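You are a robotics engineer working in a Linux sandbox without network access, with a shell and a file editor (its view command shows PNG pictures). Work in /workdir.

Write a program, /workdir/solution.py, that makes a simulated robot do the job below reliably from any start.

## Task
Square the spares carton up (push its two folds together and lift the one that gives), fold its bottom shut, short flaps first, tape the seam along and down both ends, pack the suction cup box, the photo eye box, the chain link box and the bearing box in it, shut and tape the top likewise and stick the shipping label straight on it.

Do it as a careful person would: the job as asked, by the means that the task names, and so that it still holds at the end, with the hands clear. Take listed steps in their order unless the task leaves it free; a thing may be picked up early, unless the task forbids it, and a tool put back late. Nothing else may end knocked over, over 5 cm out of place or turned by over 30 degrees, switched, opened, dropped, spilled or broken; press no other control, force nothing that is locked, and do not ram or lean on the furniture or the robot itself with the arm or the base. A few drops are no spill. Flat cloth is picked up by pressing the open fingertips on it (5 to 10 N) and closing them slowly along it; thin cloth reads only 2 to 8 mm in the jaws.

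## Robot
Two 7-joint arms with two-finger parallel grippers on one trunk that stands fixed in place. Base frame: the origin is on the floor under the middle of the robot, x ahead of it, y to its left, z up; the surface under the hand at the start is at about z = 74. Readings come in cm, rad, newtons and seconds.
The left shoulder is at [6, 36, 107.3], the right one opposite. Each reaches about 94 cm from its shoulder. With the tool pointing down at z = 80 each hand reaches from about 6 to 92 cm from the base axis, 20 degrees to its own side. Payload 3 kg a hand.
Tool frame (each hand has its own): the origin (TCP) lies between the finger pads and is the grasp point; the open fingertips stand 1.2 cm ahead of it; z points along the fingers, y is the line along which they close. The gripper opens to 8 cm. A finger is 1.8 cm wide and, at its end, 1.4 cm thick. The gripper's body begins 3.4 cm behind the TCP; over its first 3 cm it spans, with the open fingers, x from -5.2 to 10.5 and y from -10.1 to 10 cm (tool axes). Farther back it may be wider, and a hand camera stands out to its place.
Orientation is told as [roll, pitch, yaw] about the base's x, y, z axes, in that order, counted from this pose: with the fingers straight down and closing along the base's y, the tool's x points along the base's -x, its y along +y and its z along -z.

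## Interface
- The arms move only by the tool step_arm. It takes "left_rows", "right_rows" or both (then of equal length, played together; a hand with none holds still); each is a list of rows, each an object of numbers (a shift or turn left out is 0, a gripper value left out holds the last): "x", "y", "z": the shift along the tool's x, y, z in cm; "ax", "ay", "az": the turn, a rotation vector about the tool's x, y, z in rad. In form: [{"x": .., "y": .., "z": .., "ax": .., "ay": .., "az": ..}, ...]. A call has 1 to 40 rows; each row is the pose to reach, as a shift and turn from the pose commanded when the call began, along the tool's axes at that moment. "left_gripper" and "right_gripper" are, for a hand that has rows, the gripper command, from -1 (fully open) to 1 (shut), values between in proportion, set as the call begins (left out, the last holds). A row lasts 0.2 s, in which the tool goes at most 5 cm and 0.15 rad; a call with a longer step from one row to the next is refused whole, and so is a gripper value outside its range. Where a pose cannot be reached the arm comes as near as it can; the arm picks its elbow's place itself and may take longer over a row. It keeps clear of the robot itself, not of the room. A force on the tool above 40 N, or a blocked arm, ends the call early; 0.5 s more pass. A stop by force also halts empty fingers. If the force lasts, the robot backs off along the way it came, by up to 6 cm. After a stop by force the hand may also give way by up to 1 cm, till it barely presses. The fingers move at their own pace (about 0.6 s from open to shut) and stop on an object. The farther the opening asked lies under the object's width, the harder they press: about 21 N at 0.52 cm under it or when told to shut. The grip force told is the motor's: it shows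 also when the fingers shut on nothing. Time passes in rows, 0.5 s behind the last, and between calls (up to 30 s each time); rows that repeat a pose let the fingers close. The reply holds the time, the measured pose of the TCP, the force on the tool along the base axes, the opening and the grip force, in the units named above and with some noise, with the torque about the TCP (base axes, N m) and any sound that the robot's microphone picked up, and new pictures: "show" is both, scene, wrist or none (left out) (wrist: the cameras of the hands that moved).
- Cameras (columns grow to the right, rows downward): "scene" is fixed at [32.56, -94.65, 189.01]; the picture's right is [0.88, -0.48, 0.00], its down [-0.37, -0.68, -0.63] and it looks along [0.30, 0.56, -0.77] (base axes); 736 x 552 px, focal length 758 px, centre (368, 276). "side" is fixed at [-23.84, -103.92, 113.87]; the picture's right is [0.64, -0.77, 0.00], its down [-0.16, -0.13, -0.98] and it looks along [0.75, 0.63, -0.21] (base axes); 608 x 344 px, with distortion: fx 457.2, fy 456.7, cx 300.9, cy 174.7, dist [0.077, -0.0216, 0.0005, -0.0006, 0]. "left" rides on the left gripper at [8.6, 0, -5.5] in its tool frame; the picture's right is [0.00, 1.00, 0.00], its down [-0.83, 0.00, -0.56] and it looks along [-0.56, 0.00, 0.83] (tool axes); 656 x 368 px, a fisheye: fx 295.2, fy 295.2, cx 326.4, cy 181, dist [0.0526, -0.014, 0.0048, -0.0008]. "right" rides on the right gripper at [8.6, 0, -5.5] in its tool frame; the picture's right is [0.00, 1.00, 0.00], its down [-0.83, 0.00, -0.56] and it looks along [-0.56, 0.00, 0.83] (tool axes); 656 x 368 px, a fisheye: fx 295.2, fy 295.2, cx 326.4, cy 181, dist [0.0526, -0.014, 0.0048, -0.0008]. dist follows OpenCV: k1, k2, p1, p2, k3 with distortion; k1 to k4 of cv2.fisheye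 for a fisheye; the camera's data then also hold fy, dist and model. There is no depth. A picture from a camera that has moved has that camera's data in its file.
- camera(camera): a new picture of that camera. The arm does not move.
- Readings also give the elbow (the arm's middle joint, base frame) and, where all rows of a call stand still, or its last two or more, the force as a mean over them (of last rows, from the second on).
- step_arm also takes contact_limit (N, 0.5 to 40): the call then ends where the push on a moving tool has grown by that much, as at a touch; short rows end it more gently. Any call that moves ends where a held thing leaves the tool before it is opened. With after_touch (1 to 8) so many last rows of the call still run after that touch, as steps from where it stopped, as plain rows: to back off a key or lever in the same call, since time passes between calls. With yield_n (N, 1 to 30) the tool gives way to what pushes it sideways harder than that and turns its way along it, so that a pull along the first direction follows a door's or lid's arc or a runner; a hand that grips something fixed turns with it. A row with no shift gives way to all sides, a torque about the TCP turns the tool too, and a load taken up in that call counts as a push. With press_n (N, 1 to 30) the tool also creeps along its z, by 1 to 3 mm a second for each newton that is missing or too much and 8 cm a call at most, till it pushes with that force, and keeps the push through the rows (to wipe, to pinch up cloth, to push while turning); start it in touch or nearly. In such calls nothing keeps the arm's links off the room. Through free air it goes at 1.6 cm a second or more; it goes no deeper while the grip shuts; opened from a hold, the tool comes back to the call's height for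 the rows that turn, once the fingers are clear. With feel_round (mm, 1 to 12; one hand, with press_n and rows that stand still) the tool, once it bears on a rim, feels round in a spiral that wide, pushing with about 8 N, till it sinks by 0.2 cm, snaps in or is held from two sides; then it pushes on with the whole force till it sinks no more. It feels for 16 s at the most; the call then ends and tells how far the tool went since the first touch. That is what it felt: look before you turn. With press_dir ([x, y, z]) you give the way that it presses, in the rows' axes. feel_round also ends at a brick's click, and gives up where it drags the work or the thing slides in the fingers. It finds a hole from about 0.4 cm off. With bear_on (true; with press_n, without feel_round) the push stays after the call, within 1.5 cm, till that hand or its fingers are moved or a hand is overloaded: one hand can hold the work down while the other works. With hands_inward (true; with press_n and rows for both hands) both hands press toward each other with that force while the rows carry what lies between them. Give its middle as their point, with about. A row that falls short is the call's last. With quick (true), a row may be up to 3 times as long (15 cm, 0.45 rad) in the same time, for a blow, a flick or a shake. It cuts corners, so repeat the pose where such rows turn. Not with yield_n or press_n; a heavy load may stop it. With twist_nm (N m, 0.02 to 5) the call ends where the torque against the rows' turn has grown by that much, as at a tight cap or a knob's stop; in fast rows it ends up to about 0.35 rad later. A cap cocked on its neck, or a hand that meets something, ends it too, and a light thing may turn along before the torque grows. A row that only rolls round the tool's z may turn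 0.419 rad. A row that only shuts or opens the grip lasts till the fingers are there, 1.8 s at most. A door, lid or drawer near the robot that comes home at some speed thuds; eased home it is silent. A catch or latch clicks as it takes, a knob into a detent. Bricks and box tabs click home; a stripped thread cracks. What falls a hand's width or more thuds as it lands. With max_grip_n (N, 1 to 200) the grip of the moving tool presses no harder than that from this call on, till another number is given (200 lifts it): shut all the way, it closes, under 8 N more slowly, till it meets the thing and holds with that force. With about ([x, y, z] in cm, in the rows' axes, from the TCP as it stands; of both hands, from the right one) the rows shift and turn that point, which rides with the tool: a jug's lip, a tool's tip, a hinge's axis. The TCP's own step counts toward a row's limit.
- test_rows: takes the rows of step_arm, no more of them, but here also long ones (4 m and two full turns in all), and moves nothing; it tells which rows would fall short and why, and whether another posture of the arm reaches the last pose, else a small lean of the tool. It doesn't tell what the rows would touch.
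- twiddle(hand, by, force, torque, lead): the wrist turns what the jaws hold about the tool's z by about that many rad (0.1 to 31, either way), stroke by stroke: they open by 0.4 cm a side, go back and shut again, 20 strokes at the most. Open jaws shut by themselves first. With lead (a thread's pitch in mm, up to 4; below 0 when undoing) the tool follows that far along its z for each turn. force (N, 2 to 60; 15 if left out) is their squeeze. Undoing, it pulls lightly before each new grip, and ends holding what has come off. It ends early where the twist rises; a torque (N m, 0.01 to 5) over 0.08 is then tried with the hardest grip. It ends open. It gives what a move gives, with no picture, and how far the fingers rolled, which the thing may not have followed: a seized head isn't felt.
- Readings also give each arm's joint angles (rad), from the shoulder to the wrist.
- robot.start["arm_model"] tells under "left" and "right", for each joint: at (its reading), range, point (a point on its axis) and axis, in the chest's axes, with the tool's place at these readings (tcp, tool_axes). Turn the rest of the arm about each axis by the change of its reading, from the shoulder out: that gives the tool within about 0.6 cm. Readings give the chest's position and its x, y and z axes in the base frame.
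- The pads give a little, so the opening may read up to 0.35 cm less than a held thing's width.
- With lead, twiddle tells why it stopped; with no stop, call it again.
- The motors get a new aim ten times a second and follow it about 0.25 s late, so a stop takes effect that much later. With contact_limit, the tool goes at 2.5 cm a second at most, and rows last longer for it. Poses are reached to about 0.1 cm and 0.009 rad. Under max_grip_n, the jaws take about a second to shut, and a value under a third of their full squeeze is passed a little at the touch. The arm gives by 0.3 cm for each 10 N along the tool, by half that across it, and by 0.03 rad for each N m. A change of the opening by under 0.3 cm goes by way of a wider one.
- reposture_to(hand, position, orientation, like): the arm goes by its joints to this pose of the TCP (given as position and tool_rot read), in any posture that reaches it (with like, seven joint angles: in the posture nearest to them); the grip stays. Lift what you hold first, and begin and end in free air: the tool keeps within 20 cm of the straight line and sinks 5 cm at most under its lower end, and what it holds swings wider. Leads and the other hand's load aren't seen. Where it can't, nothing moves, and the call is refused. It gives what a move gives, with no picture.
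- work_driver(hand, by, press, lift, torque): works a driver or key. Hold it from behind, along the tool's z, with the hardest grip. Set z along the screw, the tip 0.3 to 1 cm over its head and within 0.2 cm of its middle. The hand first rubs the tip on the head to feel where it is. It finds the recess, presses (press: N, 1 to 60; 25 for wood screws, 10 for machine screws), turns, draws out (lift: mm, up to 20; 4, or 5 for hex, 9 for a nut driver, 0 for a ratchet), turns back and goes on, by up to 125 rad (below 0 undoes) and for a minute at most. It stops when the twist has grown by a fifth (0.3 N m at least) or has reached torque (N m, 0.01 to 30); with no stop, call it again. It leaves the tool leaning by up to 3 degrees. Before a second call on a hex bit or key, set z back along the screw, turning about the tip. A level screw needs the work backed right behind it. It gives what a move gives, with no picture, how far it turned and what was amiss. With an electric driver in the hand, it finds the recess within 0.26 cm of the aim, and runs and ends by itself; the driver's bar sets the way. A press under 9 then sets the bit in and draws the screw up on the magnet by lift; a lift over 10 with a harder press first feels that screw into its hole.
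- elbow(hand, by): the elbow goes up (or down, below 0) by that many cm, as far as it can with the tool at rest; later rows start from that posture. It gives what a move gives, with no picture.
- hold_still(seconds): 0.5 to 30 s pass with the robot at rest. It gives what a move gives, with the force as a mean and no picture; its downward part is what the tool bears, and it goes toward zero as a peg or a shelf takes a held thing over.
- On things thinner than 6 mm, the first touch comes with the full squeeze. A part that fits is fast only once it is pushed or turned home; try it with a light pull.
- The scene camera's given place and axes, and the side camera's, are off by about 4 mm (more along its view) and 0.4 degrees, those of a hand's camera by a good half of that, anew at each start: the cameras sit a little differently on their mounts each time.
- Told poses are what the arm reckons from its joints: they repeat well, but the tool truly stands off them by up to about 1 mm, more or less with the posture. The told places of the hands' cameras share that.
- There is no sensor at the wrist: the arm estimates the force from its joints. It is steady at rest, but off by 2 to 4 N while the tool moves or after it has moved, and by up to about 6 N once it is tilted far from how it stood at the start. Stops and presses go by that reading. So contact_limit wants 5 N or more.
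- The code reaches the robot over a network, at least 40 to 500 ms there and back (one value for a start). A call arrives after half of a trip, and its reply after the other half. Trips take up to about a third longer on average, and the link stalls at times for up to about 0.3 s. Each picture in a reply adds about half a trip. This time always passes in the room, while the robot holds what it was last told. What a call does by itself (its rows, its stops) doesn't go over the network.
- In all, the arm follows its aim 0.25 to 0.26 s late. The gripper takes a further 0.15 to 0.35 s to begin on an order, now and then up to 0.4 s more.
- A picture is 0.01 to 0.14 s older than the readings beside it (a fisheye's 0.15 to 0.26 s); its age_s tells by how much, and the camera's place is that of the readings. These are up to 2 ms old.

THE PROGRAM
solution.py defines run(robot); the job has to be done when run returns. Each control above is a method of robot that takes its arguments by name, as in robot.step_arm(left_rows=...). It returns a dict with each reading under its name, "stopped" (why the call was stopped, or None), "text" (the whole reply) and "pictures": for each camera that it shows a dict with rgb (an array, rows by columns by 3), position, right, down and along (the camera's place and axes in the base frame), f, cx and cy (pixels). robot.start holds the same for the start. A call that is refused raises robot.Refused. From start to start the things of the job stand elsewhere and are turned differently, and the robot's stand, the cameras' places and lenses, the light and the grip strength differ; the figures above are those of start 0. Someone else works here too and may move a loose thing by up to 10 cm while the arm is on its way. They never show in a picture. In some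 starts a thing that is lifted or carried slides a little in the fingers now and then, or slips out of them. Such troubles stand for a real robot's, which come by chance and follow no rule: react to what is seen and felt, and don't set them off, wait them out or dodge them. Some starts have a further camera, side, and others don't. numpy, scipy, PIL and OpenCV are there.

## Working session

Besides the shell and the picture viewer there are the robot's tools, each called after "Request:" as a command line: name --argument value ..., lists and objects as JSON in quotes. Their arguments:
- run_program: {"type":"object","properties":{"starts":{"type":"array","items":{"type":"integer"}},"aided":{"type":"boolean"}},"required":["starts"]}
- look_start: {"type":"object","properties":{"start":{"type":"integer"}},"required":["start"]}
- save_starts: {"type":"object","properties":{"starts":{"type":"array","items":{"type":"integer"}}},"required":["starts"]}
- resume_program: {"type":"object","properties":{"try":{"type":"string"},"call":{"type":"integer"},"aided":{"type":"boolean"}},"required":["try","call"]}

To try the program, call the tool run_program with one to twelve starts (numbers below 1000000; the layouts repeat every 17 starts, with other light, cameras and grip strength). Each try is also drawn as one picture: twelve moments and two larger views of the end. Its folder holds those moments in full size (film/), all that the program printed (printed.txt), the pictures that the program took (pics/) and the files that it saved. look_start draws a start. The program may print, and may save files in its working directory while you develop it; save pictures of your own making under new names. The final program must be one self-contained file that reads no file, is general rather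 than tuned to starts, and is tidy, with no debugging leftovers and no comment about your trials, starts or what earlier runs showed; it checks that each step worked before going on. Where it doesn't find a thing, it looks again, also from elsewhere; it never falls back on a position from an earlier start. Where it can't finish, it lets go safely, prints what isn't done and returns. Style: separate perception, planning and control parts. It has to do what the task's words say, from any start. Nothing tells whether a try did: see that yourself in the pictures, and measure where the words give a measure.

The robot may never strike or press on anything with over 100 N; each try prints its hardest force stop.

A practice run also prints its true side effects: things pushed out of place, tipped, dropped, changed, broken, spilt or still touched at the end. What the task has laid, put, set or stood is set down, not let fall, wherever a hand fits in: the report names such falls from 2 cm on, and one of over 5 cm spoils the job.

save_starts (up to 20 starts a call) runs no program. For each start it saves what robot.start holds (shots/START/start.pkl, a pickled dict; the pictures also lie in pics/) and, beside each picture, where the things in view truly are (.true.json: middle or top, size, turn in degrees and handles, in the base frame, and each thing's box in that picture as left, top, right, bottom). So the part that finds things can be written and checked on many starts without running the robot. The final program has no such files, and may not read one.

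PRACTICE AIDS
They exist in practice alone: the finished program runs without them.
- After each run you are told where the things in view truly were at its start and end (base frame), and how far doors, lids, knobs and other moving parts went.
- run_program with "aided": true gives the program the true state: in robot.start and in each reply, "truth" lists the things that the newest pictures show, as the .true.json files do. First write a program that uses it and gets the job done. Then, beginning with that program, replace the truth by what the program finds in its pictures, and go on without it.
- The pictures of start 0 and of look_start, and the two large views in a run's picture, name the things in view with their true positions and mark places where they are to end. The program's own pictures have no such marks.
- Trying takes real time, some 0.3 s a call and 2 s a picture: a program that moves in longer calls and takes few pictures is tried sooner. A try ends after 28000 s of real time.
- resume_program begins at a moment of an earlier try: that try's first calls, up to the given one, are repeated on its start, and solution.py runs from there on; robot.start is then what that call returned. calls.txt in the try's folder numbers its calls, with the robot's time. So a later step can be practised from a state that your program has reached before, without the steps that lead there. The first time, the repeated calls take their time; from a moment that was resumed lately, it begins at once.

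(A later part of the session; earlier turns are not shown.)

```bash
cd /workdir; cat src/7_places.py
```

```text
# ============================================= planning: where the work is done

def keyframes(routine):
    """Every few waypoints of a routine."""
    return [waypoint for step in routine for waypoint in step.waypoints[:-1:4] + step.waypoints[-1:]]


def path_of(hand, routine):
    return [waypoint.poses()[hand] for waypoint in keyframes(routine) if hand in waypoint.poses()]


def room_taken(waypoint):
    hands = [placed(hand_balls(WIDE_OPEN), pose) for pose in waypoint.poses().values()]
    return np.vstack(hands + ([balls_of(waypoint.load.blocks())] if waypoint.load is not None else []))


def choose_spot(world, wish, work, ahead=(-6, 2), aside=(-8, 8), turns=(0,), on_bench=7):
    """The spot nearest to the wish where the work has reach, room and the bench under it; else the best one."""
    fixtures = world.blocks(without=[world.carton, *world.boxes.values()])

    def margins(spot):
        yield (spot.pose.p[0] - world.bench.front - on_bench) / 2
        waypoints = keyframes(work(spot))
        for waypoint in waypoints[::-1]:
            yield min(4 * (reach(hand, pose) - 0.35) for hand, pose in waypoint.poses().items())
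            yield clearance(room_taken(waypoint), fixtures) - 1.5

    changes = itertools.product(np.arange(ahead[0], ahead[1] + 1, 1), np.arange(aside[0], aside[1] + 1, 2), turns)
    best, best_margin = None, -np.inf
    for change in sorted(changes, key=lambda change: norm(np.multiply(change, (1, 1, 0.3)))):
        spot, worst = wish.moved(*change), 0.0
        for margin in margins(spot):
            worst = min(worst, margin)
            if worst <= best_margin:
                break
        else:
            best, best_margin = spot, worst
        if best_margin > -0.1:
            break
    return best


FLARED = (0.0, 0.0, -76.0, 0.0)
FOLDED = (48.0, 85.0, 48.0, 85.0)


class Layout:
    """Where the carton stands for each part of the job, and the room that the job needs just over the bench."""

    def __init__(self, world):
        self.world, self.room = world, np.empty((0, 4))
        self.opening = self.reserve(Carton.lying(64, -27.5, 0), opening, ahead=(-5, 2), on_bench=4)
        self.drag_turn = max((1.0, 0.5), key=self.room_to_drag)
        self.add(dragging(world.carton, self.opening, self.drag_turn))
        opened = Carton.lying(*self.opening.pose.p[:2], 0, skew=26)
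        self.standing = self.reserve(Carton.on_flaps(67.5, -18, 30, skew=26), lambda spot: standing_up(opened, spot))
        self.folding = self.reserve(Carton.on_flaps(65, -14, 58), lambda spot: (
            carrying_by_flaps(self.standing, spot, overbend=137) + folding_short_flaps(spot) + folding_long_flaps(spot)))
        self.taping = self.reserve(Carton.on_flaps(66, -16, 30), lambda spot: (
            carrying_by_ends(self.folding, spot) + holding_shut(replace(spot, flaps=FOLDED))))
        self.turned = self.reserve(Carton.on_bottom(66, -15, 5), lambda spot: turning_over(replace(self.taping, flaps=SHUT), spot))
        self.packing = self.reserve(Carton.on_bottom(65, -7, 57, flaps=FLARED), self.work_at_packing, turns=(-10, 0, 10))
        self.aside = choose_spot(world, Carton.on_bottom(65, -25, 20), lambda spot: carrying_by_flaps(self.packing, spot))
        self.sealing = Carton.on_bottom(*self.taping.pose.p[:2], self.taping.pose.yaw)
        self.add(carrying_by_ends(replace(self.packing, flaps=FOLDED), self.sealing))
        hand = label_hand(world.feeder)
        self.labelling = choose_spot(world, Carton.on_bottom(64, -35, 10, flaps=SHUT), lambda spot: (
            carrying_by_ends(self.sealing, spot) + laying_label(hand, label_place(spot, hand)) + dabbing_label(label_place(spot))))

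    def work_at_packing(self, spot):
        upright = replace(spot, flaps=OPEN)
        reaching_in = [stroke(*(Waypoint(left=spot.pose @ at(slot.hand_at, 0, z, hanging(180, slot.lean))) for z in (0, 18)))
                       for slot in SLOTS.values()]
        return carrying_by_flaps(self.turned, upright) + flaring(upright) + reaching_in + folding_long_flaps(spot)

    def room_to_drag(self, turn_by):
        fixtures = self.world.blocks(without=[self.world.carton, *self.world.boxes.values()])
        way = dragging(self.world.carton, self.opening, turn_by)[3].waypoints
        return min(clearance(balls_of(waypoint.load.blocks()), fixtures) for waypoint in way)

    def reserve(self, wish, work, **freedom):
        spot = choose_spot(self.world, wish, work, **freedom)
        self.add(work(spot))
        return spot

    def add(self, routine):
        balls = np.vstack([room_taken(waypoint) for waypoint in keyframes(routine)])
        self.room = np.vstack([self.room, balls[balls[:, 2] - balls[:, 3] < BENCH_Z + 6]])


class Slot(NamedTuple):
    """The boxes go into the carton as two stacks between the short flaps, where the floor is even."""
    side: int           # 1 at the back wall, -1 at the front wall
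    length: float       # room across the seam
    hand_at: float      # place of the TCP across the seam
    lean: float


SLOTS = {SUCTION_CUPS: Slot(1, 9.2, -0.1, 10), PHOTO_EYE: Slot(1, 9.2, 0.3, 6),
         CHAIN_LINKS: Slot(-1, 5.3, -4.3, 17), BEARINGS: Slot(-1, 5.3, -4.3, 14)}
WIDEST_GRASP = 7.2
FAR_LIMIT = 90.0        # what stands behind the things of the job is not known


def sides_of(box):
    """Turns of the hand about a box, with the box's length and width as the hand then has it."""
    length, width = box.size[:2]
    turns = ((0, length, width), (180, length, width), (90, width, length), (270, width, length))
    return [turn for turn in turns if turn[2] <= WIDEST_GRASP]


def packing_grasps(box, slot):
    for turn, length, width in sides_of(box):
        if length <= slot.length:
            middle = slot.side * (HALF_WIDTH - length / 2)
            offset = np.clip(middle - slot.hand_at, 1.1 - length / 2, length / 2 - 1.1)
            yield LEFT, at(0, 0, box.size[2] / 2 - 0.1, rz(turn)) @ at(offset, 0, 0, hanging(0, slot.lean)), width


def shifting_grasps(box):
    for depth, lean, hand, (turn, length, width) in itertools.product((0.8, 0.1), (0, 20, -20, 45), HANDS, sides_of(box)):
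        for offset in (0, 1.4 - length / 2, length / 2 - 1.4):
            yield hand, at(0, 0, box.size[2] / 2 - depth, rz(turn)) @ at(offset, 0, 0, hanging(0, lean)), width


def palm_is_free(poses, thing, obstacles):
    """Whether the hand's body clears the bench, a thing, the other things and whatever stands behind them."""
    x, _, z, radius = (palm := np.vstack([placed(PALM, pose) for pose in poses])).T
    return ((x + radius - (z - BENCH_Z) / 4).max() < max(FAR_LIMIT, thing.pose.p[0] + 2) and (z - radius).min() > BENCH_Z + 0.8
            and clearance(palm, obstacles + thing.solids()) >= 0.9)


def usable_grasps(box, options, obstacles):
    """Those that are in reach and free, with how much room they leave, in the order of the options."""
    for hand, tool, width in options:
        pose = box.pose @ tool
        poses = [pose, pose.raised(3), pose @ at(z=-7), pose.raised(8), pose @ at(z=-12)]
        if palm_is_free(poses, box, obstacles):
            room, gap = max((min(clearance(placed(hand_balls(gap), pose), obstacles), (gap - width) / 2), gap)
                            for gap in np.minimum(width + np.array([1.0, 1.6, 2.6]), WIDE_OPEN))
            if room >= 0.4 and min(reach(hand, pose), reach(hand, pose.raised(11)), reach(hand, poses[-1])) >= 0.3:
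                yield room, Grasp(hand, tool, width, gap)


def packing_grasp(world, carton, spare, box):
    """The roomiest grasp with which the left hand can take a box to the carton, or None."""
    gone = [world.boxes.get(other) for other in SPARES[:SPARES.index(spare) + 1]]
    obstacles = world.blocks(without=[world.carton, *gone]) + carton.blocks()
    options = [option for option in packing_grasps(box, SLOTS[spare])
               if -172 < wrapped((box.pose @ option[1]).heading - carton.pose.yaw - 180) < 20]
    return max(usable_grasps(box, options, obstacles), key=lambda found: round(found[0], 1), default=(0, None))[1]


def well_placed(world, layout, spare, box, to_spare=0.0):
    """Whether a box is out of the way and can be packed from where it lies."""
    return (clearance(layout.room, box.blocks()) >= 1.0 + to_spare
            and packing_grasp(world, layout.packing, spare, replace(box, pose=box.pose.moved(to_spare, -to_spare))) is not None
            and packing_grasp(world, layout.packing, spare, box) is not None)


def is_free(world, spare, place, room):
    balls = balls_of(place.blocks())
    return world.bench.to_edge(balls).min() > 1 and clearance(balls, world.blocks(without=[world.boxes[spare]])) >= room


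def free_places(world, spare, y_range):
    """Places for a box, first those that are out of the way but not at the bench's edges."""
    def drawback(spot):
        x, y, turn = spot
        return abs(turn) / 90 - 0.3 * x - y + 5 * max(0, 6.5 - world.bench.to_edge(np.array(spot)))

    box = world.boxes[spare]
    turns = [turn for turn in wrapped(np.arange(0, 360, 90) - box.pose.yaw) if abs(turn) < 120]
    grid = itertools.product(np.arange(world.bench.front + 4, 84, 1.5), np.arange(*y_range, 1.5), turns)
    for x, y, turn in sorted(grid, key=drawback):
        place = box.over_bench(at(x, y, 0, rz(box.pose.yaw + turn)))
        if is_free(world, spare, place, 2.0):
            yield place


def shifting_plan(world, layout, spare):
    """A grasp and a better place for a box, or None. What only the right hand reaches is first brought near."""
    box = world.boxes[spare]
    obstacles = world.blocks(without=[box])
    grasps = [grasp for _, grasp in sorted(usable_grasps(box, shifting_grasps(box), obstacles),
                                           key=lambda found: -min(found[0], 0.8))]
    settled = [other for other in world.boxes if other != spare and well_placed(world, layout, other, world.boxes[other])]

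    def good(place):
        after = replace(world, boxes={**world.boxes, spare: place})
        return well_placed(after, layout, spare, place, 1.0) and all(well_placed(after, layout, other, after.boxes[other])
                                                                     for other in settled)

    def near(place):
        return any(usable_grasps(place, packing_grasps(place, SLOTS[spare]), obstacles))

    by_left = [grasp for grasp in grasps if grasp.hand == LEFT]
    places = filter(good, free_places(world, spare, (4, 32))) if by_left else filter(near, free_places(world, spare, (-10, 10)))
    for place in places if grasps else ():
        for grasp in (by_left or grasps)[:12]:
            tools = [box.pose.toward(place.pose, share).raised(8) @ grasp.tool for share in np.linspace(0, 1, 7)]
            if any(usable_grasps(place, [grasp[:3]], obstacles)) and best_posture(grasp.hand, tools)[1] > 0.1:
                return grasp, place
    return None


def with_fingertips(work, thing, obstacles):
    """The routine work(hand, axes) for a hand that gets at a thing with as little lean as it can, or None."""
    leans = ((0, 0), (20, 0), (0, 15), (0, -15), (20, 15), (20, -15), (35, 0), (48, 0), (35, 25), (35, -25))
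    for (outward, sideways), hand, azimuth in itertools.product(leans, HANDS, range(90, 450, 30)):
        x, y, _ = thing.pose.p - MIRROR[hand] @ SHOULDER
        routine = work(hand, rz(np.degrees(np.arctan2(y, x))) @ ry(-outward) @ rx(sideways) @ hanging(azimuth))
        path = path_of(hand, routine)
        if palm_is_free(path, thing, obstacles) and reach(hand, path[0]) > 0.2 and best_posture(hand, path)[1] > 0.2:
            return routine
    return None


def sliding_plan(world, spare):
    """A routine that draws a box to where it can be grasped; None if there is none, or no need."""
    box = world.boxes[spare]
    obstacles = world.blocks(without=[box])
    room = min(0.8, clearance(balls_of(box.blocks()), obstacles) - 0.2)

    def graspable(place):
        return any(found[0] > 0.75 for found in usable_grasps(place, shifting_grasps(box), obstacles))

    for distance, heading in () if graspable(box) else itertools.product((5, 8, 11, 14), (180, 150, 210, 120, 240, 90, 270, 45)):
        way = [box.moved(*distance * share * rz(heading)[:2, 0]) for share in shares(distance / 2)]
        if all(is_free(world, spare, place, room) for place in way) and graspable(way[-2]):
            if routine := with_fingertips(partial(sliding_box, box, way[-1]), box, obstacles):
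                return routine
    return None


LIFTS = (2.0, 5.5, 9.5, 2 * LID + FLAP + 2)     # of a box over the bench, over other boxes, the feeder and the open carton


def carrying_route(world, spare, grasp, place, last_lifts=LIFTS):
    """Places through which a box gets over its goal: low, and far from the bench's edges and from other things."""
    box = world.boxes[spare]
    obstacles = world.blocks(without=[box])

    def risk(option):
        via, low, high = option
        corners = np.array([[*pose.p[:2], lift] for pose, lift in
                            zip((box.pose, box.pose, via, via, place.pose, place.pose), (0, low, low, high, high, 0))])
        points = np.linspace(corners[:-1], corners[1:], 8)
        to_things = np.min([block.distances(points * (1, 1, 0) + (BENCH_Z + 1) * UP) for block in obstacles], 0)
        harm = points[..., 2] * (1 + np.interp(world.bench.to_edge(points), (3, 13), (9, 0)) + np.interp(to_things, (2, 6), (2, 0)))
        return harm.mean(0) @ norm(np.diff(corners, axis=0))

    def route(via, low, high):
        return [box.over_bench(start.toward(end, share), lift) for start, end, lift in ((box.pose, via, low), (via, place.pose, high))
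                for share in (0, *shares(max(start.distance(end) / 3, start.angle(end) / 12)))]

    grid = itertools.product(np.arange(world.bench.front + 8, 84, 3.0), np.arange(-24, world.bench.left - 5, 3.0))
    vias = [box.pose] + [at(x, y, BENCH_Z, box.pose.R) for x, y in grid]
    options = [(via, low, high) for via, low, high in itertools.product(vias, LIFTS, last_lifts) if low <= high]
    for places in itertools.starmap(route, sorted(options, key=risk)):
        way = list(map(grasp.on, places))
        if all(clearance(room_taken(waypoint), obstacles) > 1.3 and reach(grasp.hand, waypoint.poses()[grasp.hand]) > 0.2 for waypoint in way):
            return places
    return route(drawn_in(grasp.hand, box.pose, np.clip(box.pose.p[0] - 66, 0, 15)), *LIFTS[2:])


def descent_into(carton, packed, box, grasp, slot):
    """Places of a box on its way down into the carton: off the wall, at the wall, and as low as the hand goes."""
    axes = hanging(180, slot.lean) @ grasp.tool.R.T
    half = np.abs(axes) @ box.size / 2
    bounds = [(other.pose.p, np.abs(other.pose.R) @ other.size / 2) for other in packed]
    walls = replace(carton, pose=at()).blocks()
    obstacles = walls[:2] + walls[6:8] + [block for other in packed for block in other.blocks()]
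    for side in (slot.side, -slot.side):
        across = side * (HALF_WIDTH - 0.1 - half[0])
        under = [middle[2] + size[2] for middle, size in bounds
                 if (np.abs(middle[:2] - (across, 0)) < size[:2] + half[:2] - 0.2).all()]
        rest = max([FLOOR] + under) + half[2]
        clear = [z for z in rest + np.arange(0.15, 4.0, 0.1)
                 if clearance(placed(PALM, at(across, 0, z, axes) @ grasp.tool), obstacles) > 0.15]
        if clear and rest + half[2] < SHORT_CREASE:
            over = max([clear[0]] + [middle[2] + size[2] + half[2] + 0.5 for middle, size in bounds])
            return [replace(box, pose=carton.pose @ at(x, 0, z, axes))
                    for x, z in ((across - 0.8 * side, over), (across, over), (across, clear[0]))]
    raise Trouble("no room is left in the carton")


# ====================================================== planning: ways of the arms

REST = {LEFT: at(48, 42, 114, hanging(150)), RIGHT: at(54, -56, 110, hanging(200))}
BACKDROP = Block(at(FAR_LIMIT + 1, 0, BENCH_Z, ry(14)) @ at(20, 0, 20), (20, 100, 20))


def viewpoint(target, azimuth, distance, slant):
    """The tool whose camera sees the target above its fingers, from that side and slant."""
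    axes = hanging(azimuth, 24 - slant)
    eye = target + distance * (rz(azimuth) @ ry(slant) @ UP)
    return Pose(eye - axes @ CAMERA.p, axes)


def reachable_view(hand, target, azimuth, distance, slant, obstacles):
    for turn, farther in itertools.product((0, 25, -25, 50, -50, 90, -90), (0, 10, 20)):
        for pose in (viewpoint(target, azimuth + turn, distance + farther, slant + more) for more in (0, 15)):
            if reach(hand, pose) > 0.35 and clearance(placed(hand_balls(WIDE_OPEN), pose), obstacles + [BACKDROP]) > 3:
                return pose
    return None


def distance_between(balls, others):
    return (norm(balls[:, None, :3] - others[:, :3]) - balls[:, 3:] - others[:, 3]).min()


def in_the_way(balls, routine):
    wrists = [[*pose.to_base((0, 0, -12)), 14] for waypoint in keyframes(routine) for pose in waypoint.poses().values()]
    return distance_between(balls, np.array(wrists)) < 6


def arm_balls(hand, joints, carried):
    tool, links = forward(hand, joints)
    return np.vstack([links, placed(carried, tool)])


def start_postures(paths):
    """Postures for the hands at the starts of their paths, the easiest first."""
    shunned = []
    for _ in range(3):
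        found = {hand: best_posture(hand, path, shunned)[0] for hand, path in paths.items()}
        if any(posture is None for posture in found.values()):
            return
        shunned += found.values()
        if len(found) < 2 or distance_between(*(arm_balls(hand, found[hand], hand_balls(WIDE_OPEN)) for hand in HANDS)) > 1:
            yield found


def joint_way(hand, start, goal, carried, obstacles, other_arm):
    """The shortest list of postures by which an arm gets to the goal without touching anything, or None."""
    def room(joints):
        balls = arm_balls(hand, joints, carried)
        return np.array([clearance(balls, [block]) for block in obstacles + [BACKDROP]] + [distance_between(balls, other_arm) - 2])

    def on_straight_way(share, up):
        tool, joints = forward(hand, start)[0].toward(forward(hand, goal)[0], share), mix(start, goal, share)
        found = nearest_posture(hand, drawn_in(hand, tool.raised(up), up / 3), joints)
        return joints if found is None else found

    @cache
    def free(first, second):
        steps = shares(np.abs(stops[second] - stops[first]).max() / 0.05)
        return all((room(mix(stops[first], stops[second], share)) >= needed).all() for share in np.r_[steps[3::7], steps])

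    needed = np.minimum(2.5, np.minimum(room(start), room(goal)) - 0.3)
    vias = [on_straight_way(share, up) for share in np.linspace(0, 1, 5) for up in (0, 9, 20)] + [best_posture(hand, [REST[hand]])[0]]
    vias += list(np.clip(np.random.default_rng(0).normal(on_straight_way(0.5, 15), 0.4, (60, 7)), JOINT_MIN + 0.3, JOINT_MAX - 0.3))
    stops = np.array([goal, start] + [via for via in vias if (room(via) >= needed).all()])
    tools = [forward(hand, joints)[0].p for joints in stops]
    lengths = cdist(stops, stops) + cdist(tools, tools) / 15 + 0.1
    while (toward_goal := dijkstra(lengths.T, indices=0, return_predecessors=True)[1])[1] >= 0:
        way = [1]
        while way[-1]:
            way.append(toward_goal[way[-1]])
        blocked = next((leg for leg in zip(way, way[1:]) if not free(*sorted(leg))), None)
        if blocked is None:
            return stops[way]
        lengths[blocked] = np.inf
    return None


# ================================================ planning: what to do next

def is_at(thing, spot, within=3.0):
    return norm((thing.pose.p - spot.pose.p)[:2]) < within and thing.pose.angle(spot.pose) < 2.5 * within


def to_draw_near(carton, layout):
    """The next routine for the carton as it is, and the carton as it should then be; None when that is done."""
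    if is_at(carton, layout.opening, 3.0 if carton.skew < 18 else 5.0):
        return None
    return dragging(carton, layout.opening, layout.drag_turn), layout.opening


def to_square(carton, layout):
    if carton.lies:
        if move := to_draw_near(carton, layout):
            return move
        if carton.skew < 18:
            return opening(carton), Carton.lying(*carton.pose.p[:2] + (0, 1.2), carton.pose.yaw, 26)
    if carton.lies or min(reach(hand, pose) for hand, pose in by_short_flaps(carton, 11).poses().items()) < 0.15:
        spot = replace(layout.standing, skew=carton.skew)
        return standing_up(carton, spot), spot
    if abs(carton.skew - 90) > 6:
        return carrying_by_flaps(carton, layout.folding, 137 if carton.skew < 90 else 70), layout.folding
    return None


def to_shut(carton, folding, taping):
    back, left, front, right = carton.flaps
    if min(back, front) < 25:
        if max(carton.flaps) < 25 and not is_at(carton, folding):
            return carrying_by_flaps(carton, folding), folding
        if min(left, right) < 56:
            return folding_short_flaps(carton), replace(carton, flaps=(back, 68.0, front, 68.0))
        return folding_long_flaps(carton), replace(carton, flaps=FOLDED)
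    return to_stand(carton, taping, 2.0)


def to_stand(carton, spot, within=4.0, carrying=carrying_by_ends):
    return None if is_at(carton, spot, within) else (carrying(carton, spot), replace(spot, flaps=carton.flaps))


def to_receive(carton, layout):
    if carton.flaps == SHUT:
        return to_stand(carton, layout.taping) or (turning_over(carton, layout.turned), layout.turned)
    if move := to_stand(carton, layout.packing, 2.0, partial(carrying_by_flaps, splay=20)):
        return move
    if carton.flaps[FRONT_FLAP] > -68:
        return flaring(carton), carton.with_flap(FRONT_FLAP, FLARED[FRONT_FLAP])
    return None


def ease_at_gun(world, routine):
    """Below zero where the hand would touch something or the arm cannot follow."""
    path = path_of(RIGHT, routine)
    free = clearance(np.vstack([placed(hand_balls(5.2), pose) for pose in path]), world.obstacles(without=[world.gun]) + [BACKDROP]) > 0
    return best_posture(RIGHT, path)[1] + 0.1 if free else -np.inf


def is_ready(world):
    return (world.gun.hub_up or world.gun.stands) and ease_at_gun(world, taking_gun(world.gun)) > 0


def to_topple(gun, world):
    """Rather toward the side where the gun finds more room, and else so that its hub comes up."""
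    def room(way):
        balls = balls_of(gun.toppled(way).blocks())
        return min(clearance(balls, obstacles + [BACKDROP]), balls[:, 0].mean() - world.bench.front - 5, -1)

    obstacles = world.blocks(without=[gun])
    first, second = sorted((-gun.pose.R[:, 2], gun.pose.R[:, 2]), key=lambda way: -room(way))
    return with_fingertips(partial(toppling_gun, gun, first), gun, obstacles) or with_fingertips(partial(toppling_gun, gun, second), gun, obstacles)


def to_lay_ready(gun, world):
    """What is too far off to be lifted is first drawn near."""
    place = Gun(at(world.bench.front + 10, -55, BENCH_Z + Gun.HEIGHT, rz(-30)))
    options = [relaying_gun(gun, place, facing, follow, laps)
               for laps, facing, follow in itertools.product((0, 1, -1), (1, -1), (0.9, 0.4, 0, -0.4))]
    best = max(options, key=lambda routine: round(ease_at_gun(world, routine), 1))
    if ease_at_gun(world, best) > -0.1:
        return best
    roll = Box(at(*gun.pose.to_base(Gun.ROLL)), (7.0, 7.0, 2 * Gun.HEIGHT), TAPE)
    nearer = roll.moved(*9 * unit(place.pose.p - gun.pose.to_base(Gun.BUTT))[:2])
    return with_fingertips(partial(sliding_box, roll, nearer, push=15.0), roll, world.blocks(without=[gun]))


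def to_get_gun(world):
    """The routine that takes the gun or, where it rests awkwardly, brings it nearer to being taken."""
    gun = world.gun
    routine = taking_gun(gun) if is_ready(world) else to_topple(gun, world) if gun.stands else to_lay_ready(gun, world)
    if routine is None:
        raise Trouble("the tape gun lies where it cannot be taken")
    return routine


def label_hand(label):
    return max(HANDS, key=lambda hand: min(0.4, *(reach(hand, pose) for pose in path_of(hand, taking_label(hand, label)))))
```

```bash
cd /workdir; cat dev/dry.py; cat dev/dryall.sh
```

```text
"""dry run of the whole job on an ideal world with a kinematic robot"""
import sys, os; os.environ['DRY']='1'; ARGS=sys.argv[1:]; __name__='x'
exec(open('/workdir/dev/plan17.py').read())
import fake
exec(open('/workdir/dev/log.py').read())
class R:
    class Refused(Exception): pass
    def __init__(s):
        s.q={LEFT:np.array([.18,.25,.1,1.75,-.03,1.15,.29]),RIGHT:np.array([-.03,-.06,.01,2.39,0,.81,-.02])}; s.t=0; s.gap={h:8. for h in HANDS}
        s.cmd={h:forward(h,s.q[h])[0] for h in HANDS}; s.start=s.reply()
    def reply(s):
        r=dict(clock=s.t,stopped=None)
        for h in HANDS: r.update({h+'_position':s.cmd[h].p,h+'_tool_rot':Rotation.from_matrix(s.cmd[h].R@hanging(180)).as_euler('xyz'),h+'_force':[0,0,0],h+'_finger_gap':s.gap[h],h+'_joint angles':s.q[h]})
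        return r
    def hold_still(s,seconds): s.t+=seconds; return s.reply()
    def camera(s,camera): return dict(pictures={camera:dict(rgb=np.zeros((2,2,3)),right=[1,0,0],down=[0,1,0],along=[0,0,1],position=[0,0,0],f=1,fy=1,cx=0,cy=0,dist=[0]*4)})
    def reposture_to(s,hand,position,orientation,like):
        s.cmd[hand]=Pose(np.array(position),Rotation.from_euler('xyz',orientation).as_matrix()@hanging(180)); s.q[hand]=np.array(like); s.t+=2; return s.reply()
    def elbow(s,hand,by):
        o=postures(hand,s.cmd[hand],300); s.q[hand]=o[norm(o-[-1.18,1.3,1.67,2.14,-1.87,.81,-2.51]).argmin()]; return s.reply()
    def step_arm(s,**kw):
        hs=[h for h in HANDS if h+'_rows' in kw]; c0=dict(s.cmd); m=[9,'']; err=0; dq=0; ap=99; cl=99; last=dict(c0)
        for h in hs:
            if h+'_gripper' in kw: s.gap[h]=max((1-kw[h+'_gripper'])*4,HOLDS[0] or 0)
        w=JOB.world
        for i in range(len(kw[hs[0]+'_rows'])):
            s.t+=.2
            for h in hs:
                r=kw[h+'_rows'][i]; P=c0[h]@at(r['x'],r['y'],r['z'],Rotation.from_rotvec([r['ax'],r['ay'],r['az']]).as_matrix()); M=MIRROR[h]
                assert P.distance(last[h])<5 and P.angle(last[h])<8.5; last[h]=P
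                q,e=fake.ik(s.q[h],M@P.p,M@P.R@M); dq=max(dq,np.abs(q-s.q[h]).max()); s.q[h]=q; s.cmd[h]=P; err=max(err,e*30)
                room=np.minimum(q-JOINT_MIN,JOINT_MAX-q)
                if room.min()<m[0]: m=[room.min(),f'{h[0]}q{room.argmin()+1}']
            if i%3==0 or i==len(kw[hs[0]+'_rows'])-1:
                B={h:arm_balls(h,s.q[h],hand_balls(s.gap[h])) for h in HANDS}; ap=min(ap,distance_between(*B.values()))
                if w: cl=min(cl,clearance(np.vstack([forward(h,s.q[h])[1] for h in HANDS]),w.obstacles(without=[w.carton] if STEP<5 else [])))
        if 'press_n' in kw:
            for h in hs: s.cmd[h]=GOAL[0].poses()[h]
        s.t+=.7
        if m[0]<.15 or err>.1 or dq>.5 or ap<-.6 or cl<-.4: print(f'    !! {ROUTINE[0]} m{m[0]:.2f}({m[1]}) err{err:.1f} dq{dq:.2f} apart{ap:.1f} links{cl:.1f}')
        return s.reply()
HOLDS=[None]; GOAL=[None]; ROUTINE=['']; NAMES={}
_stroke=stroke
def stroke(*a,**k):
    s=_stroke(*a,**k); f=sys._getframe(1); NAMES[id(s)]=f'{f.f_code.co_name}:{f.f_lineno}'; return s
_play=Arms.play
def play(self,step):
    HOLDS[0]=step.holds; GOAL[0]=step.waypoints[-1]; ROUTINE[0]=NAMES.get(id(step)); a=dict(self.aims); _play(self,step)
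    l=step.waypoints[-1].load
    if isinstance(l,Box): TRUE.boxes[[s for s in SPARES if sorted(s.size)==sorted(l.size)][0]]=l
    if ROUTINE[0].startswith('sliding') and step.press is not None:
        (h,p),=step.waypoints[-1].poses().items(); s=min(SPARES,key=lambda s:TRUE.boxes[s].pose.distance(a[h])); TRUE.boxes[s]=replace(TRUE.boxes[s],pose=TRUE.boxes[s].pose.moved(*(p.p-a[h].p)[:2]))
Arms.play=play
def feel(self,waypoints,*a): self.play(stroke(*waypoints[:9])); return 8
Arms.feel=feel
def calibrated(p,w): return {h:at() for h in HANDS},w
def find_world(p): return replace(TRUE,boxes=dict(TRUE.boxes))
def find_carton(p,w,g): return g[0]
def track_carton(p,c,a): return c
def find_box(p,w,s): b=TRUE.boxes[s]; return replace(b,pose=at(*b.pose.p[:2],74+b.size[2]/2,b.pose.R))
def find_gun(p,w): return TRUE.gun
def find_feeder(p,w):
    h=label_hand(w.feeder); c=clearance(np.vstack([placed(hand_balls(2),x) for x in path_of(h,taking_label(h,w.feeder))]),w.carton.blocks())
    if c<5: print('label clearance',round(c,1),h,brief(w.carton))
    return TRUE.feeder
def find_label(p,place): return Label(place)
def find_held(p,t,tool): return t
def is_taped(p,c): return True
def find_packed(p,c,s): b=TRUE.boxes[s]; return replace(b,pose=c.pose.inverse()@b.pose@at(z=-(1.2 if s in (SUCTION_CUPS,CHAIN_LINKS) else .2)))
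_go=Job.go
def go(self,paths,postures=None):
    for h,p in paths.items():
        q,e=best_posture(h,p)
        if e<0.0 and postures is None: print('    ?? ease',h,round(e,2),sys._getframe(2).f_code.co_name,brief(self.world.carton),' '.join(f'{reach(h,x):.1f}' for x in p)); 
        if q is None and postures is None: print(' '.join(f'{a.distance(b):.0f}/{a.angle(b):.0f}' for a,b in zip(p,p[1:]))); raise SystemError
    return _go(self,paths,postures)
Job.go=go
def logged(n): pass
def print(*a,**k):
    if not (isinstance(a[0],str) and a[0][0].isdigit() and a[0].endswith(']')): _print(*a,**k,flush=True)
for i in map(int,ARGS):
    TRUE=world_of(i); print('== start',i); run(R())
cd /workdir; F='^  File\|^    [a-z_^~]\|Traceback\|roll.*rq7\|feel.*rq7\|setting_box.*links-\?0.[012]\|\^\^\|^$'
(python3 dev/dry.py 0 1 2 3 4 5 6 7 8 2>&1 | grep -v "$F" | cut -c1-300 > /tmp/a.txt) & python3 dev/dry.py 9 10 11 12 13 14 15 16 2>&1 | grep -v "$F" | cut -c1-300 >/tmp/b.txt; wait; cat /tmp/a.txt /tmp/b.txt | tr '\n' '~' | sed 's/~DONE clock \([0-9]*\)[^~]*/ ok \1/g' | tr '~' '\n'
```

```bash
cd /workdir; cp -r src /tmp/src_ctx12_start; cat src/0_head.py src/2_things.py
```

```text
"""Erects, packs, tapes and labels the spares carton.

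Parts: geometry, models of the things, model of the arms, perception, planning,
control, and the job itself. Lengths are in cm, forces in N, joint angles in rad
and all other angles in degrees.
"""
import itertools
from contextlib import contextmanager, suppress
from copy import copy
from dataclasses import dataclass, field, replace
from functools import cache, cached_property, lru_cache, partial
from typing import NamedTuple

import cv2
import numpy as np
from scipy.ndimage import map_coordinates
from scipy.optimize import least_squares
from scipy.sparse.csgraph import dijkstra
from scipy.spatial import cKDTree
from scipy.spatial.distance import cdist
from scipy.spatial.transform import Rotation

LEFT, RIGHT = HANDS = ("left", "right")
OTHER = {LEFT: RIGHT, RIGHT: LEFT}


class Trouble(Exception):
    """A step did not come out as it should."""


# ======================================================== models of the things

BENCH_Z = 74.0

BOARD = 0.17                # half the thickness of the board
HALF_LENGTH, HALF_WIDTH = 11.0, 7.5
FLAP, HALF_TAPE = 7.5, 2.4
LONG_CREASE, SHORT_CREASE = 5.07, 4.65
LID = LONG_CREASE + BOARD   # shut top or bottom, from the carton's middle
FLOOR = BOARD - LONG_CREASE
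END = HALF_LENGTH + 2 * BOARD
BACK_FLAP, LEFT_FLAP, FRONT_FLAP, RIGHT_FLAP = range(4)
OPEN, SHUT = (0.0,) * 4, (90.0,) * 4


class Paint(NamedTuple):
    """Ranges of hue, of saturation and of brightness as a share of a picture's usual one."""
    hue: tuple = (-180, 360)
    saturation: tuple = (-1, 2)
    brightness: tuple = (0.1, 99)


BLUE, YELLOW = Paint((200, 250), (0.3, 2)), Paint((36, 62), (0.52, 2))
GREEN, RED = Paint((85, 175), (0.2, 2)), Paint((-18, 14), (0.33, 2))
TAPE, CARD = Paint((20, 38), (0.57, 2)), Paint((20, 48), (0.2, 0.56), (1.1, 99))
WHITE, BLACK = Paint(saturation=(-1, 0.2), brightness=(1.3, 99)), Paint(saturation=(-1, 0.3), brightness=(-1, 1.15))


@dataclass(frozen=True)
class Thing:
    pose: Pose

    def moved(self, x=0.0, y=0.0, yaw=0.0, up=0.0):
        return replace(self, pose=self.pose.moved(x, y, yaw).raised(up))

    def slid(self, pivot, x=0.0, y=0.0, turn=0.0):
        """Shifted along a pivot's x and y and turned about its z."""
        return replace(self, pose=pivot @ at(x, y, 0, rz(turn)) @ pivot.inverse() @ self.pose)

    def blocks(self):
        """The room that it takes."""
        raise NotImplementedError

    def solids(self):
        """What cannot be seen through."""
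        return self.blocks()

    def outline(self):
        """Pieces of the edges that show in a picture."""
        return np.vstack([block.edges() for block in self.blocks()])

    def paintwork(self):
        """Points of the surface, by their paint."""
        return {}


@dataclass(frozen=True)
class Carton(Thing):
    """Its x runs across the seam, y along it and z toward the flaps that are worked on."""
    skew: float = 90.0      # angle between the walls
    flaps: tuple = OPEN
    under: float = 0.0      # angle of the four flaps at the other end

    @staticmethod
    def lying(x, y, yaw, skew=2.0):
        return Carton(at(x, y, BENCH_Z + 2 * BOARD + HALF_WIDTH * sin(skew), rz(yaw) @ ry(-90)), skew)

    @staticmethod
    def on_flaps(x, y, yaw, **state):
        return Carton(at(x, y, BENCH_Z + LONG_CREASE + FLAP, rz(yaw)), **state)

    @staticmethod
    def on_bottom(x, y, yaw, **state):
        return Carton(at(x, y, BENCH_Z + LID, rz(yaw)), under=90.0, **state)

    @property
    def lies(self):
        return self.pose.R[2, 2] < 0.5

    def with_flap(self, which, angle):
        return replace(self, flaps=tuple(angle if i == which else old for i, old in enumerate(self.flaps)))

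    def with_skew(self, skew):
        skew = np.clip(skew, 2, 150)
        return replace(self, skew=skew).moved(up=self.lies * HALF_WIDTH * (sin(skew) - sin(self.skew)))

    def toward(self, other, share):
        return replace(self, pose=self.pose.toward(other.pose, share), skew=mix(self.skew, other.skew, share))

    def wall(self, which):
        """Middle of a wall, x outward."""
        if which in (BACK_FLAP, FRONT_FLAP):
            local = at(BOARD + HALF_WIDTH * sin(self.skew), -HALF_WIDTH * cos(self.skew))
        else:
            local = at(0, HALF_LENGTH, 0, rz(self.skew)) @ at(BOARD)
        return self.pose @ at(axes=rz(180 * (which // 2))) @ local

    def flap(self, which, angle=None):
        """Middle of a flap's crease, x out of its outer face and z toward its edge."""
        angle = self.flaps[which] if angle is None else angle
        return self.wall(which) @ at(0, 0, SHORT_CREASE if which % 2 else LONG_CREASE, ry(-angle))

    def blocks(self):
        blocks = []
        for which, angle in enumerate(self.flaps):
            wall = self.wall(which)
            half, crease = (HALF_WIDTH, SHORT_CREASE) if which % 2 else (HALF_LENGTH, LONG_CREASE)
            blocks.append(Block(wall, (BOARD, half, crease)))
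            for end, fold in ((1, angle), (-1, self.under)):
                flap = wall @ at(0, 0, end * crease, ry(-end * fold)) @ at(0, 0, end * FLAP / 2)
                blocks.append(Block(flap, (BOARD, half - 0.1, FLAP / 2)))
        return blocks

    def tape_lines(self, aside):
        """Points beside the middle of the tape: on the right end, along the seam and on the left end."""
        lines = (((-END, LID - 3.6), (-END, LID - 1), 4), ((-10.4, LID), (10.4, LID), 20), ((END, LID - 1), (END, LID - 3.6), 4))
        return [self.pose.to_base(np.linspace((aside, *start), (aside, *end), count)) for start, end, count in lines]

    def outline(self):
        """Flaps stay shut only under tape."""
        tape = [pieces_of(line) for aside in (-HALF_TAPE, HALF_TAPE) if self.flaps == SHUT for line in self.tape_lines(aside)]
        return np.vstack([super().outline(), *tape])


@dataclass(frozen=True)
class Box(Thing):
    size: tuple
    paint: Paint

    def blocks(self):
        return [Block(self.pose, np.array(self.size) / 2)]

    def frame(self, inset):
        length, width, height = np.array(self.size) / 2
        return Block(self.pose @ at(z=height), (length - inset, width - inset, 0)).edges()

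    def outline(self):
        """The largest face bears a pale panel."""
        return np.vstack([super().outline()] + [self.frame(0.45)] * (self.size[2] == min(self.size)))

    def paintwork(self):
        sides = [self.frame(0).mean(1) - share * self.size[2] * self.pose.R[:, 2] for share in (0.2, 0.8)]
        return {self.paint: np.vstack([self.frame(0.2).mean(1), *sides])}

    def over_bench(self, pose, lift=0.0):
        """Level, at the place and the turn of a pose."""
        return replace(self, pose=at(*pose.p[:2], BENCH_Z + lift + self.size[2] / 2, rz(pose.yaw)))

    def turned_like(self, other):
        """The same box, told by those of its axes that are nearest to another's."""
        quarters = int(round((other.pose.yaw - self.pose.yaw) / 90))
        length, width, height = self.size
        return replace(self.moved(yaw=90 * quarters), size=(width, length, height) if quarters % 2 else self.size)


class Spare(NamedTuple):
    name: str
    size: tuple
    paint: Paint


SPARES = SUCTION_CUPS, PHOTO_EYE, CHAIN_LINKS, BEARINGS = (
    Spare("suction cup box", (8.5, 4.8, 3.6), BLUE),
    Spare("photo eye box", (9.0, 4.4, 3.0), YELLOW),
    Spare("chain link box", (7.0, 4.5, 2.6), GREEN),
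    Spare("bearing box", (5.2, 5.0, 3.4), RED),
)


@dataclass(frozen=True)
class Gun(Thing):
    """Its x runs from the handle to the head and z along the roll's axis."""
    HEIGHT, GRIP_WIDTH = 2.9, 2.3
    HANDLE = Block(at(-8.8, -1.75), (6.45, 1.0, 1.4))
    ROLL, ROLL_RADIUS, HUB_RADIUS = np.array([3.6, 0.87, 0.0]), 5.4, 3.75
    ROLLER, ROLLER_RADIUS = np.array([14.15, -5.05, 0.0]), 1.2
    BUTT = np.array([-13.3, -1.75, 0.0])
    STRAND = np.linspace((8.6, -2.0, 0), (13.0, -5.7, 0), 6)
    WAYS_TO_REST = ((HEIGHT, rx(0)), (HEIGHT, rx(180)),      # height of the roll's middle, and the axes
                    (5.4, ry(47) @ rx(-90)), (5.4, ry(-21) @ rx(-90)), (5.9, ry(-6) @ rx(90)))

    @property
    def hub_up(self):
        return self.pose.R[2, 2] > 0.5

    @property
    def stands(self):
        return abs(self.pose.R[2, 2]) < 0.5

    def toppled(self, way):
        x, y, _ = self.pose.to_base(self.ROLL) + self.HEIGHT * way
        edge = at(x, y, BENCH_Z, np.c_[way, np.cross(UP, way), UP])
        return Gun(edge @ at(axes=ry(90)) @ edge.inverse() @ self.pose)

    def parts(self, *parts):
        return [Block(self.pose @ part.pose, part.half) for part in (self.HANDLE, *parts)]

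    def blocks(self):
        return self.parts(Block(at(*self.ROLL), (5.0, 5.0, 2.7)), Block(at(11.5, -3.7), (3.8, 2.5, 2.7)))

    def solids(self):
        return self.parts(Block(at(*self.ROLLER), (0.85, 0.85, HALF_TAPE)),
                          *(Block(at(*self.ROLL, rz(turn)), (4.85, 2.0, HALF_TAPE)) for turn in range(0, 180, 45)))

    def outline(self):
        tape = np.vstack([circle(self.ROLL, self.ROLL_RADIUS), circle(self.ROLLER, self.ROLLER_RADIUS), pieces_of(self.STRAND)])
        side = HALF_TAPE * UP
        return self.pose.to_base(np.vstack([tape + side, tape - side, circle(self.ROLL + side, self.HUB_RADIUS), self.HANDLE.edges()]))

    def paintwork(self):
        def rings(*rings):
            return np.vstack([circle(self.ROLL + height * UP, radius)[:, 0] for radius, height in rings])

        red = np.vstack([self.HANDLE.balls(1.1)[::3, :3], rings((2.8, HALF_TAPE))])
        tape = rings((4.5, HALF_TAPE), (self.ROLL_RADIUS, 1.0), (self.ROLL_RADIUS, -1.0))
        return {RED: self.pose.to_base(red), TAPE: self.pose.to_base(tape)}


@dataclass(frozen=True)
class Label(Thing):
    """Its x runs from the end that stands out of the feeder to the other."""
    HALF = (5.7, 3.8, 0.02)

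    def blocks(self):
        return [Block(self.pose, self.HALF)]

    def paintwork(self):
        return {WHITE: Block(self.pose @ at(z=0.03), (5.2, 3.3, 0)).edges().mean(1)}


@dataclass(frozen=True)
class Feeder(Thing):
    """Told by the pose of the label that it offers."""
    HEIGHT = 7.5

    def blocks(self):
        return [Block(self.pose @ at(3.0, 0, -3.85), (5.4, 5.9, 3.65)), *Label(self.pose).blocks()]

    def paintwork(self):
        beside = np.vstack([np.linspace((-1.5, y, 0), (7.5, y, 0), 10) for y in (-4.9, 4.9)])
        return {**Label(self.pose).paintwork(), BLACK: self.pose.to_base(beside)}


class Bench(NamedTuple):
    front: float
    left: float

    def block(self):
        return Block(at(self.front + 50, self.left - 100, BENCH_Z - 5), (50, 100, 5))

    def to_edge(self, points):
        return np.minimum(points[..., 0] - self.front, self.left - points[..., 1])

    def grid(self, height):
        x, y = np.mgrid[self.front:self.front + 50:0.5, self.left - 140:self.left:0.5]
        return np.dstack([x, y, np.full(x.shape, BENCH_Z + height)])


@dataclass
class World:
    """Where the things were seen last."""
    bench: Bench
    carton: Carton = None
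    gun: Gun = None
    feeder: Feeder = None
    boxes: dict = field(default_factory=dict)       # on the bench, by Spare
    packed: dict = field(default_factory=dict)      # in the carton's frame, by Spare

    def things(self, without=()):
        things = [self.carton, self.gun, self.feeder, *self.boxes.values()]
        return [thing for thing in things if not any(thing is other for other in (None, *without))]

    def blocks(self, without=()):
        return [block for thing in self.things(without) for block in thing.blocks()]

    def solids(self, without=()):
        return [block for thing in self.things(without) for block in thing.solids()]

    def outline(self):
        return np.vstack([thing.outline() for thing in self.things()])

    def obstacles(self, without=()):
        return [self.bench.block()] + self.blocks(without)
```

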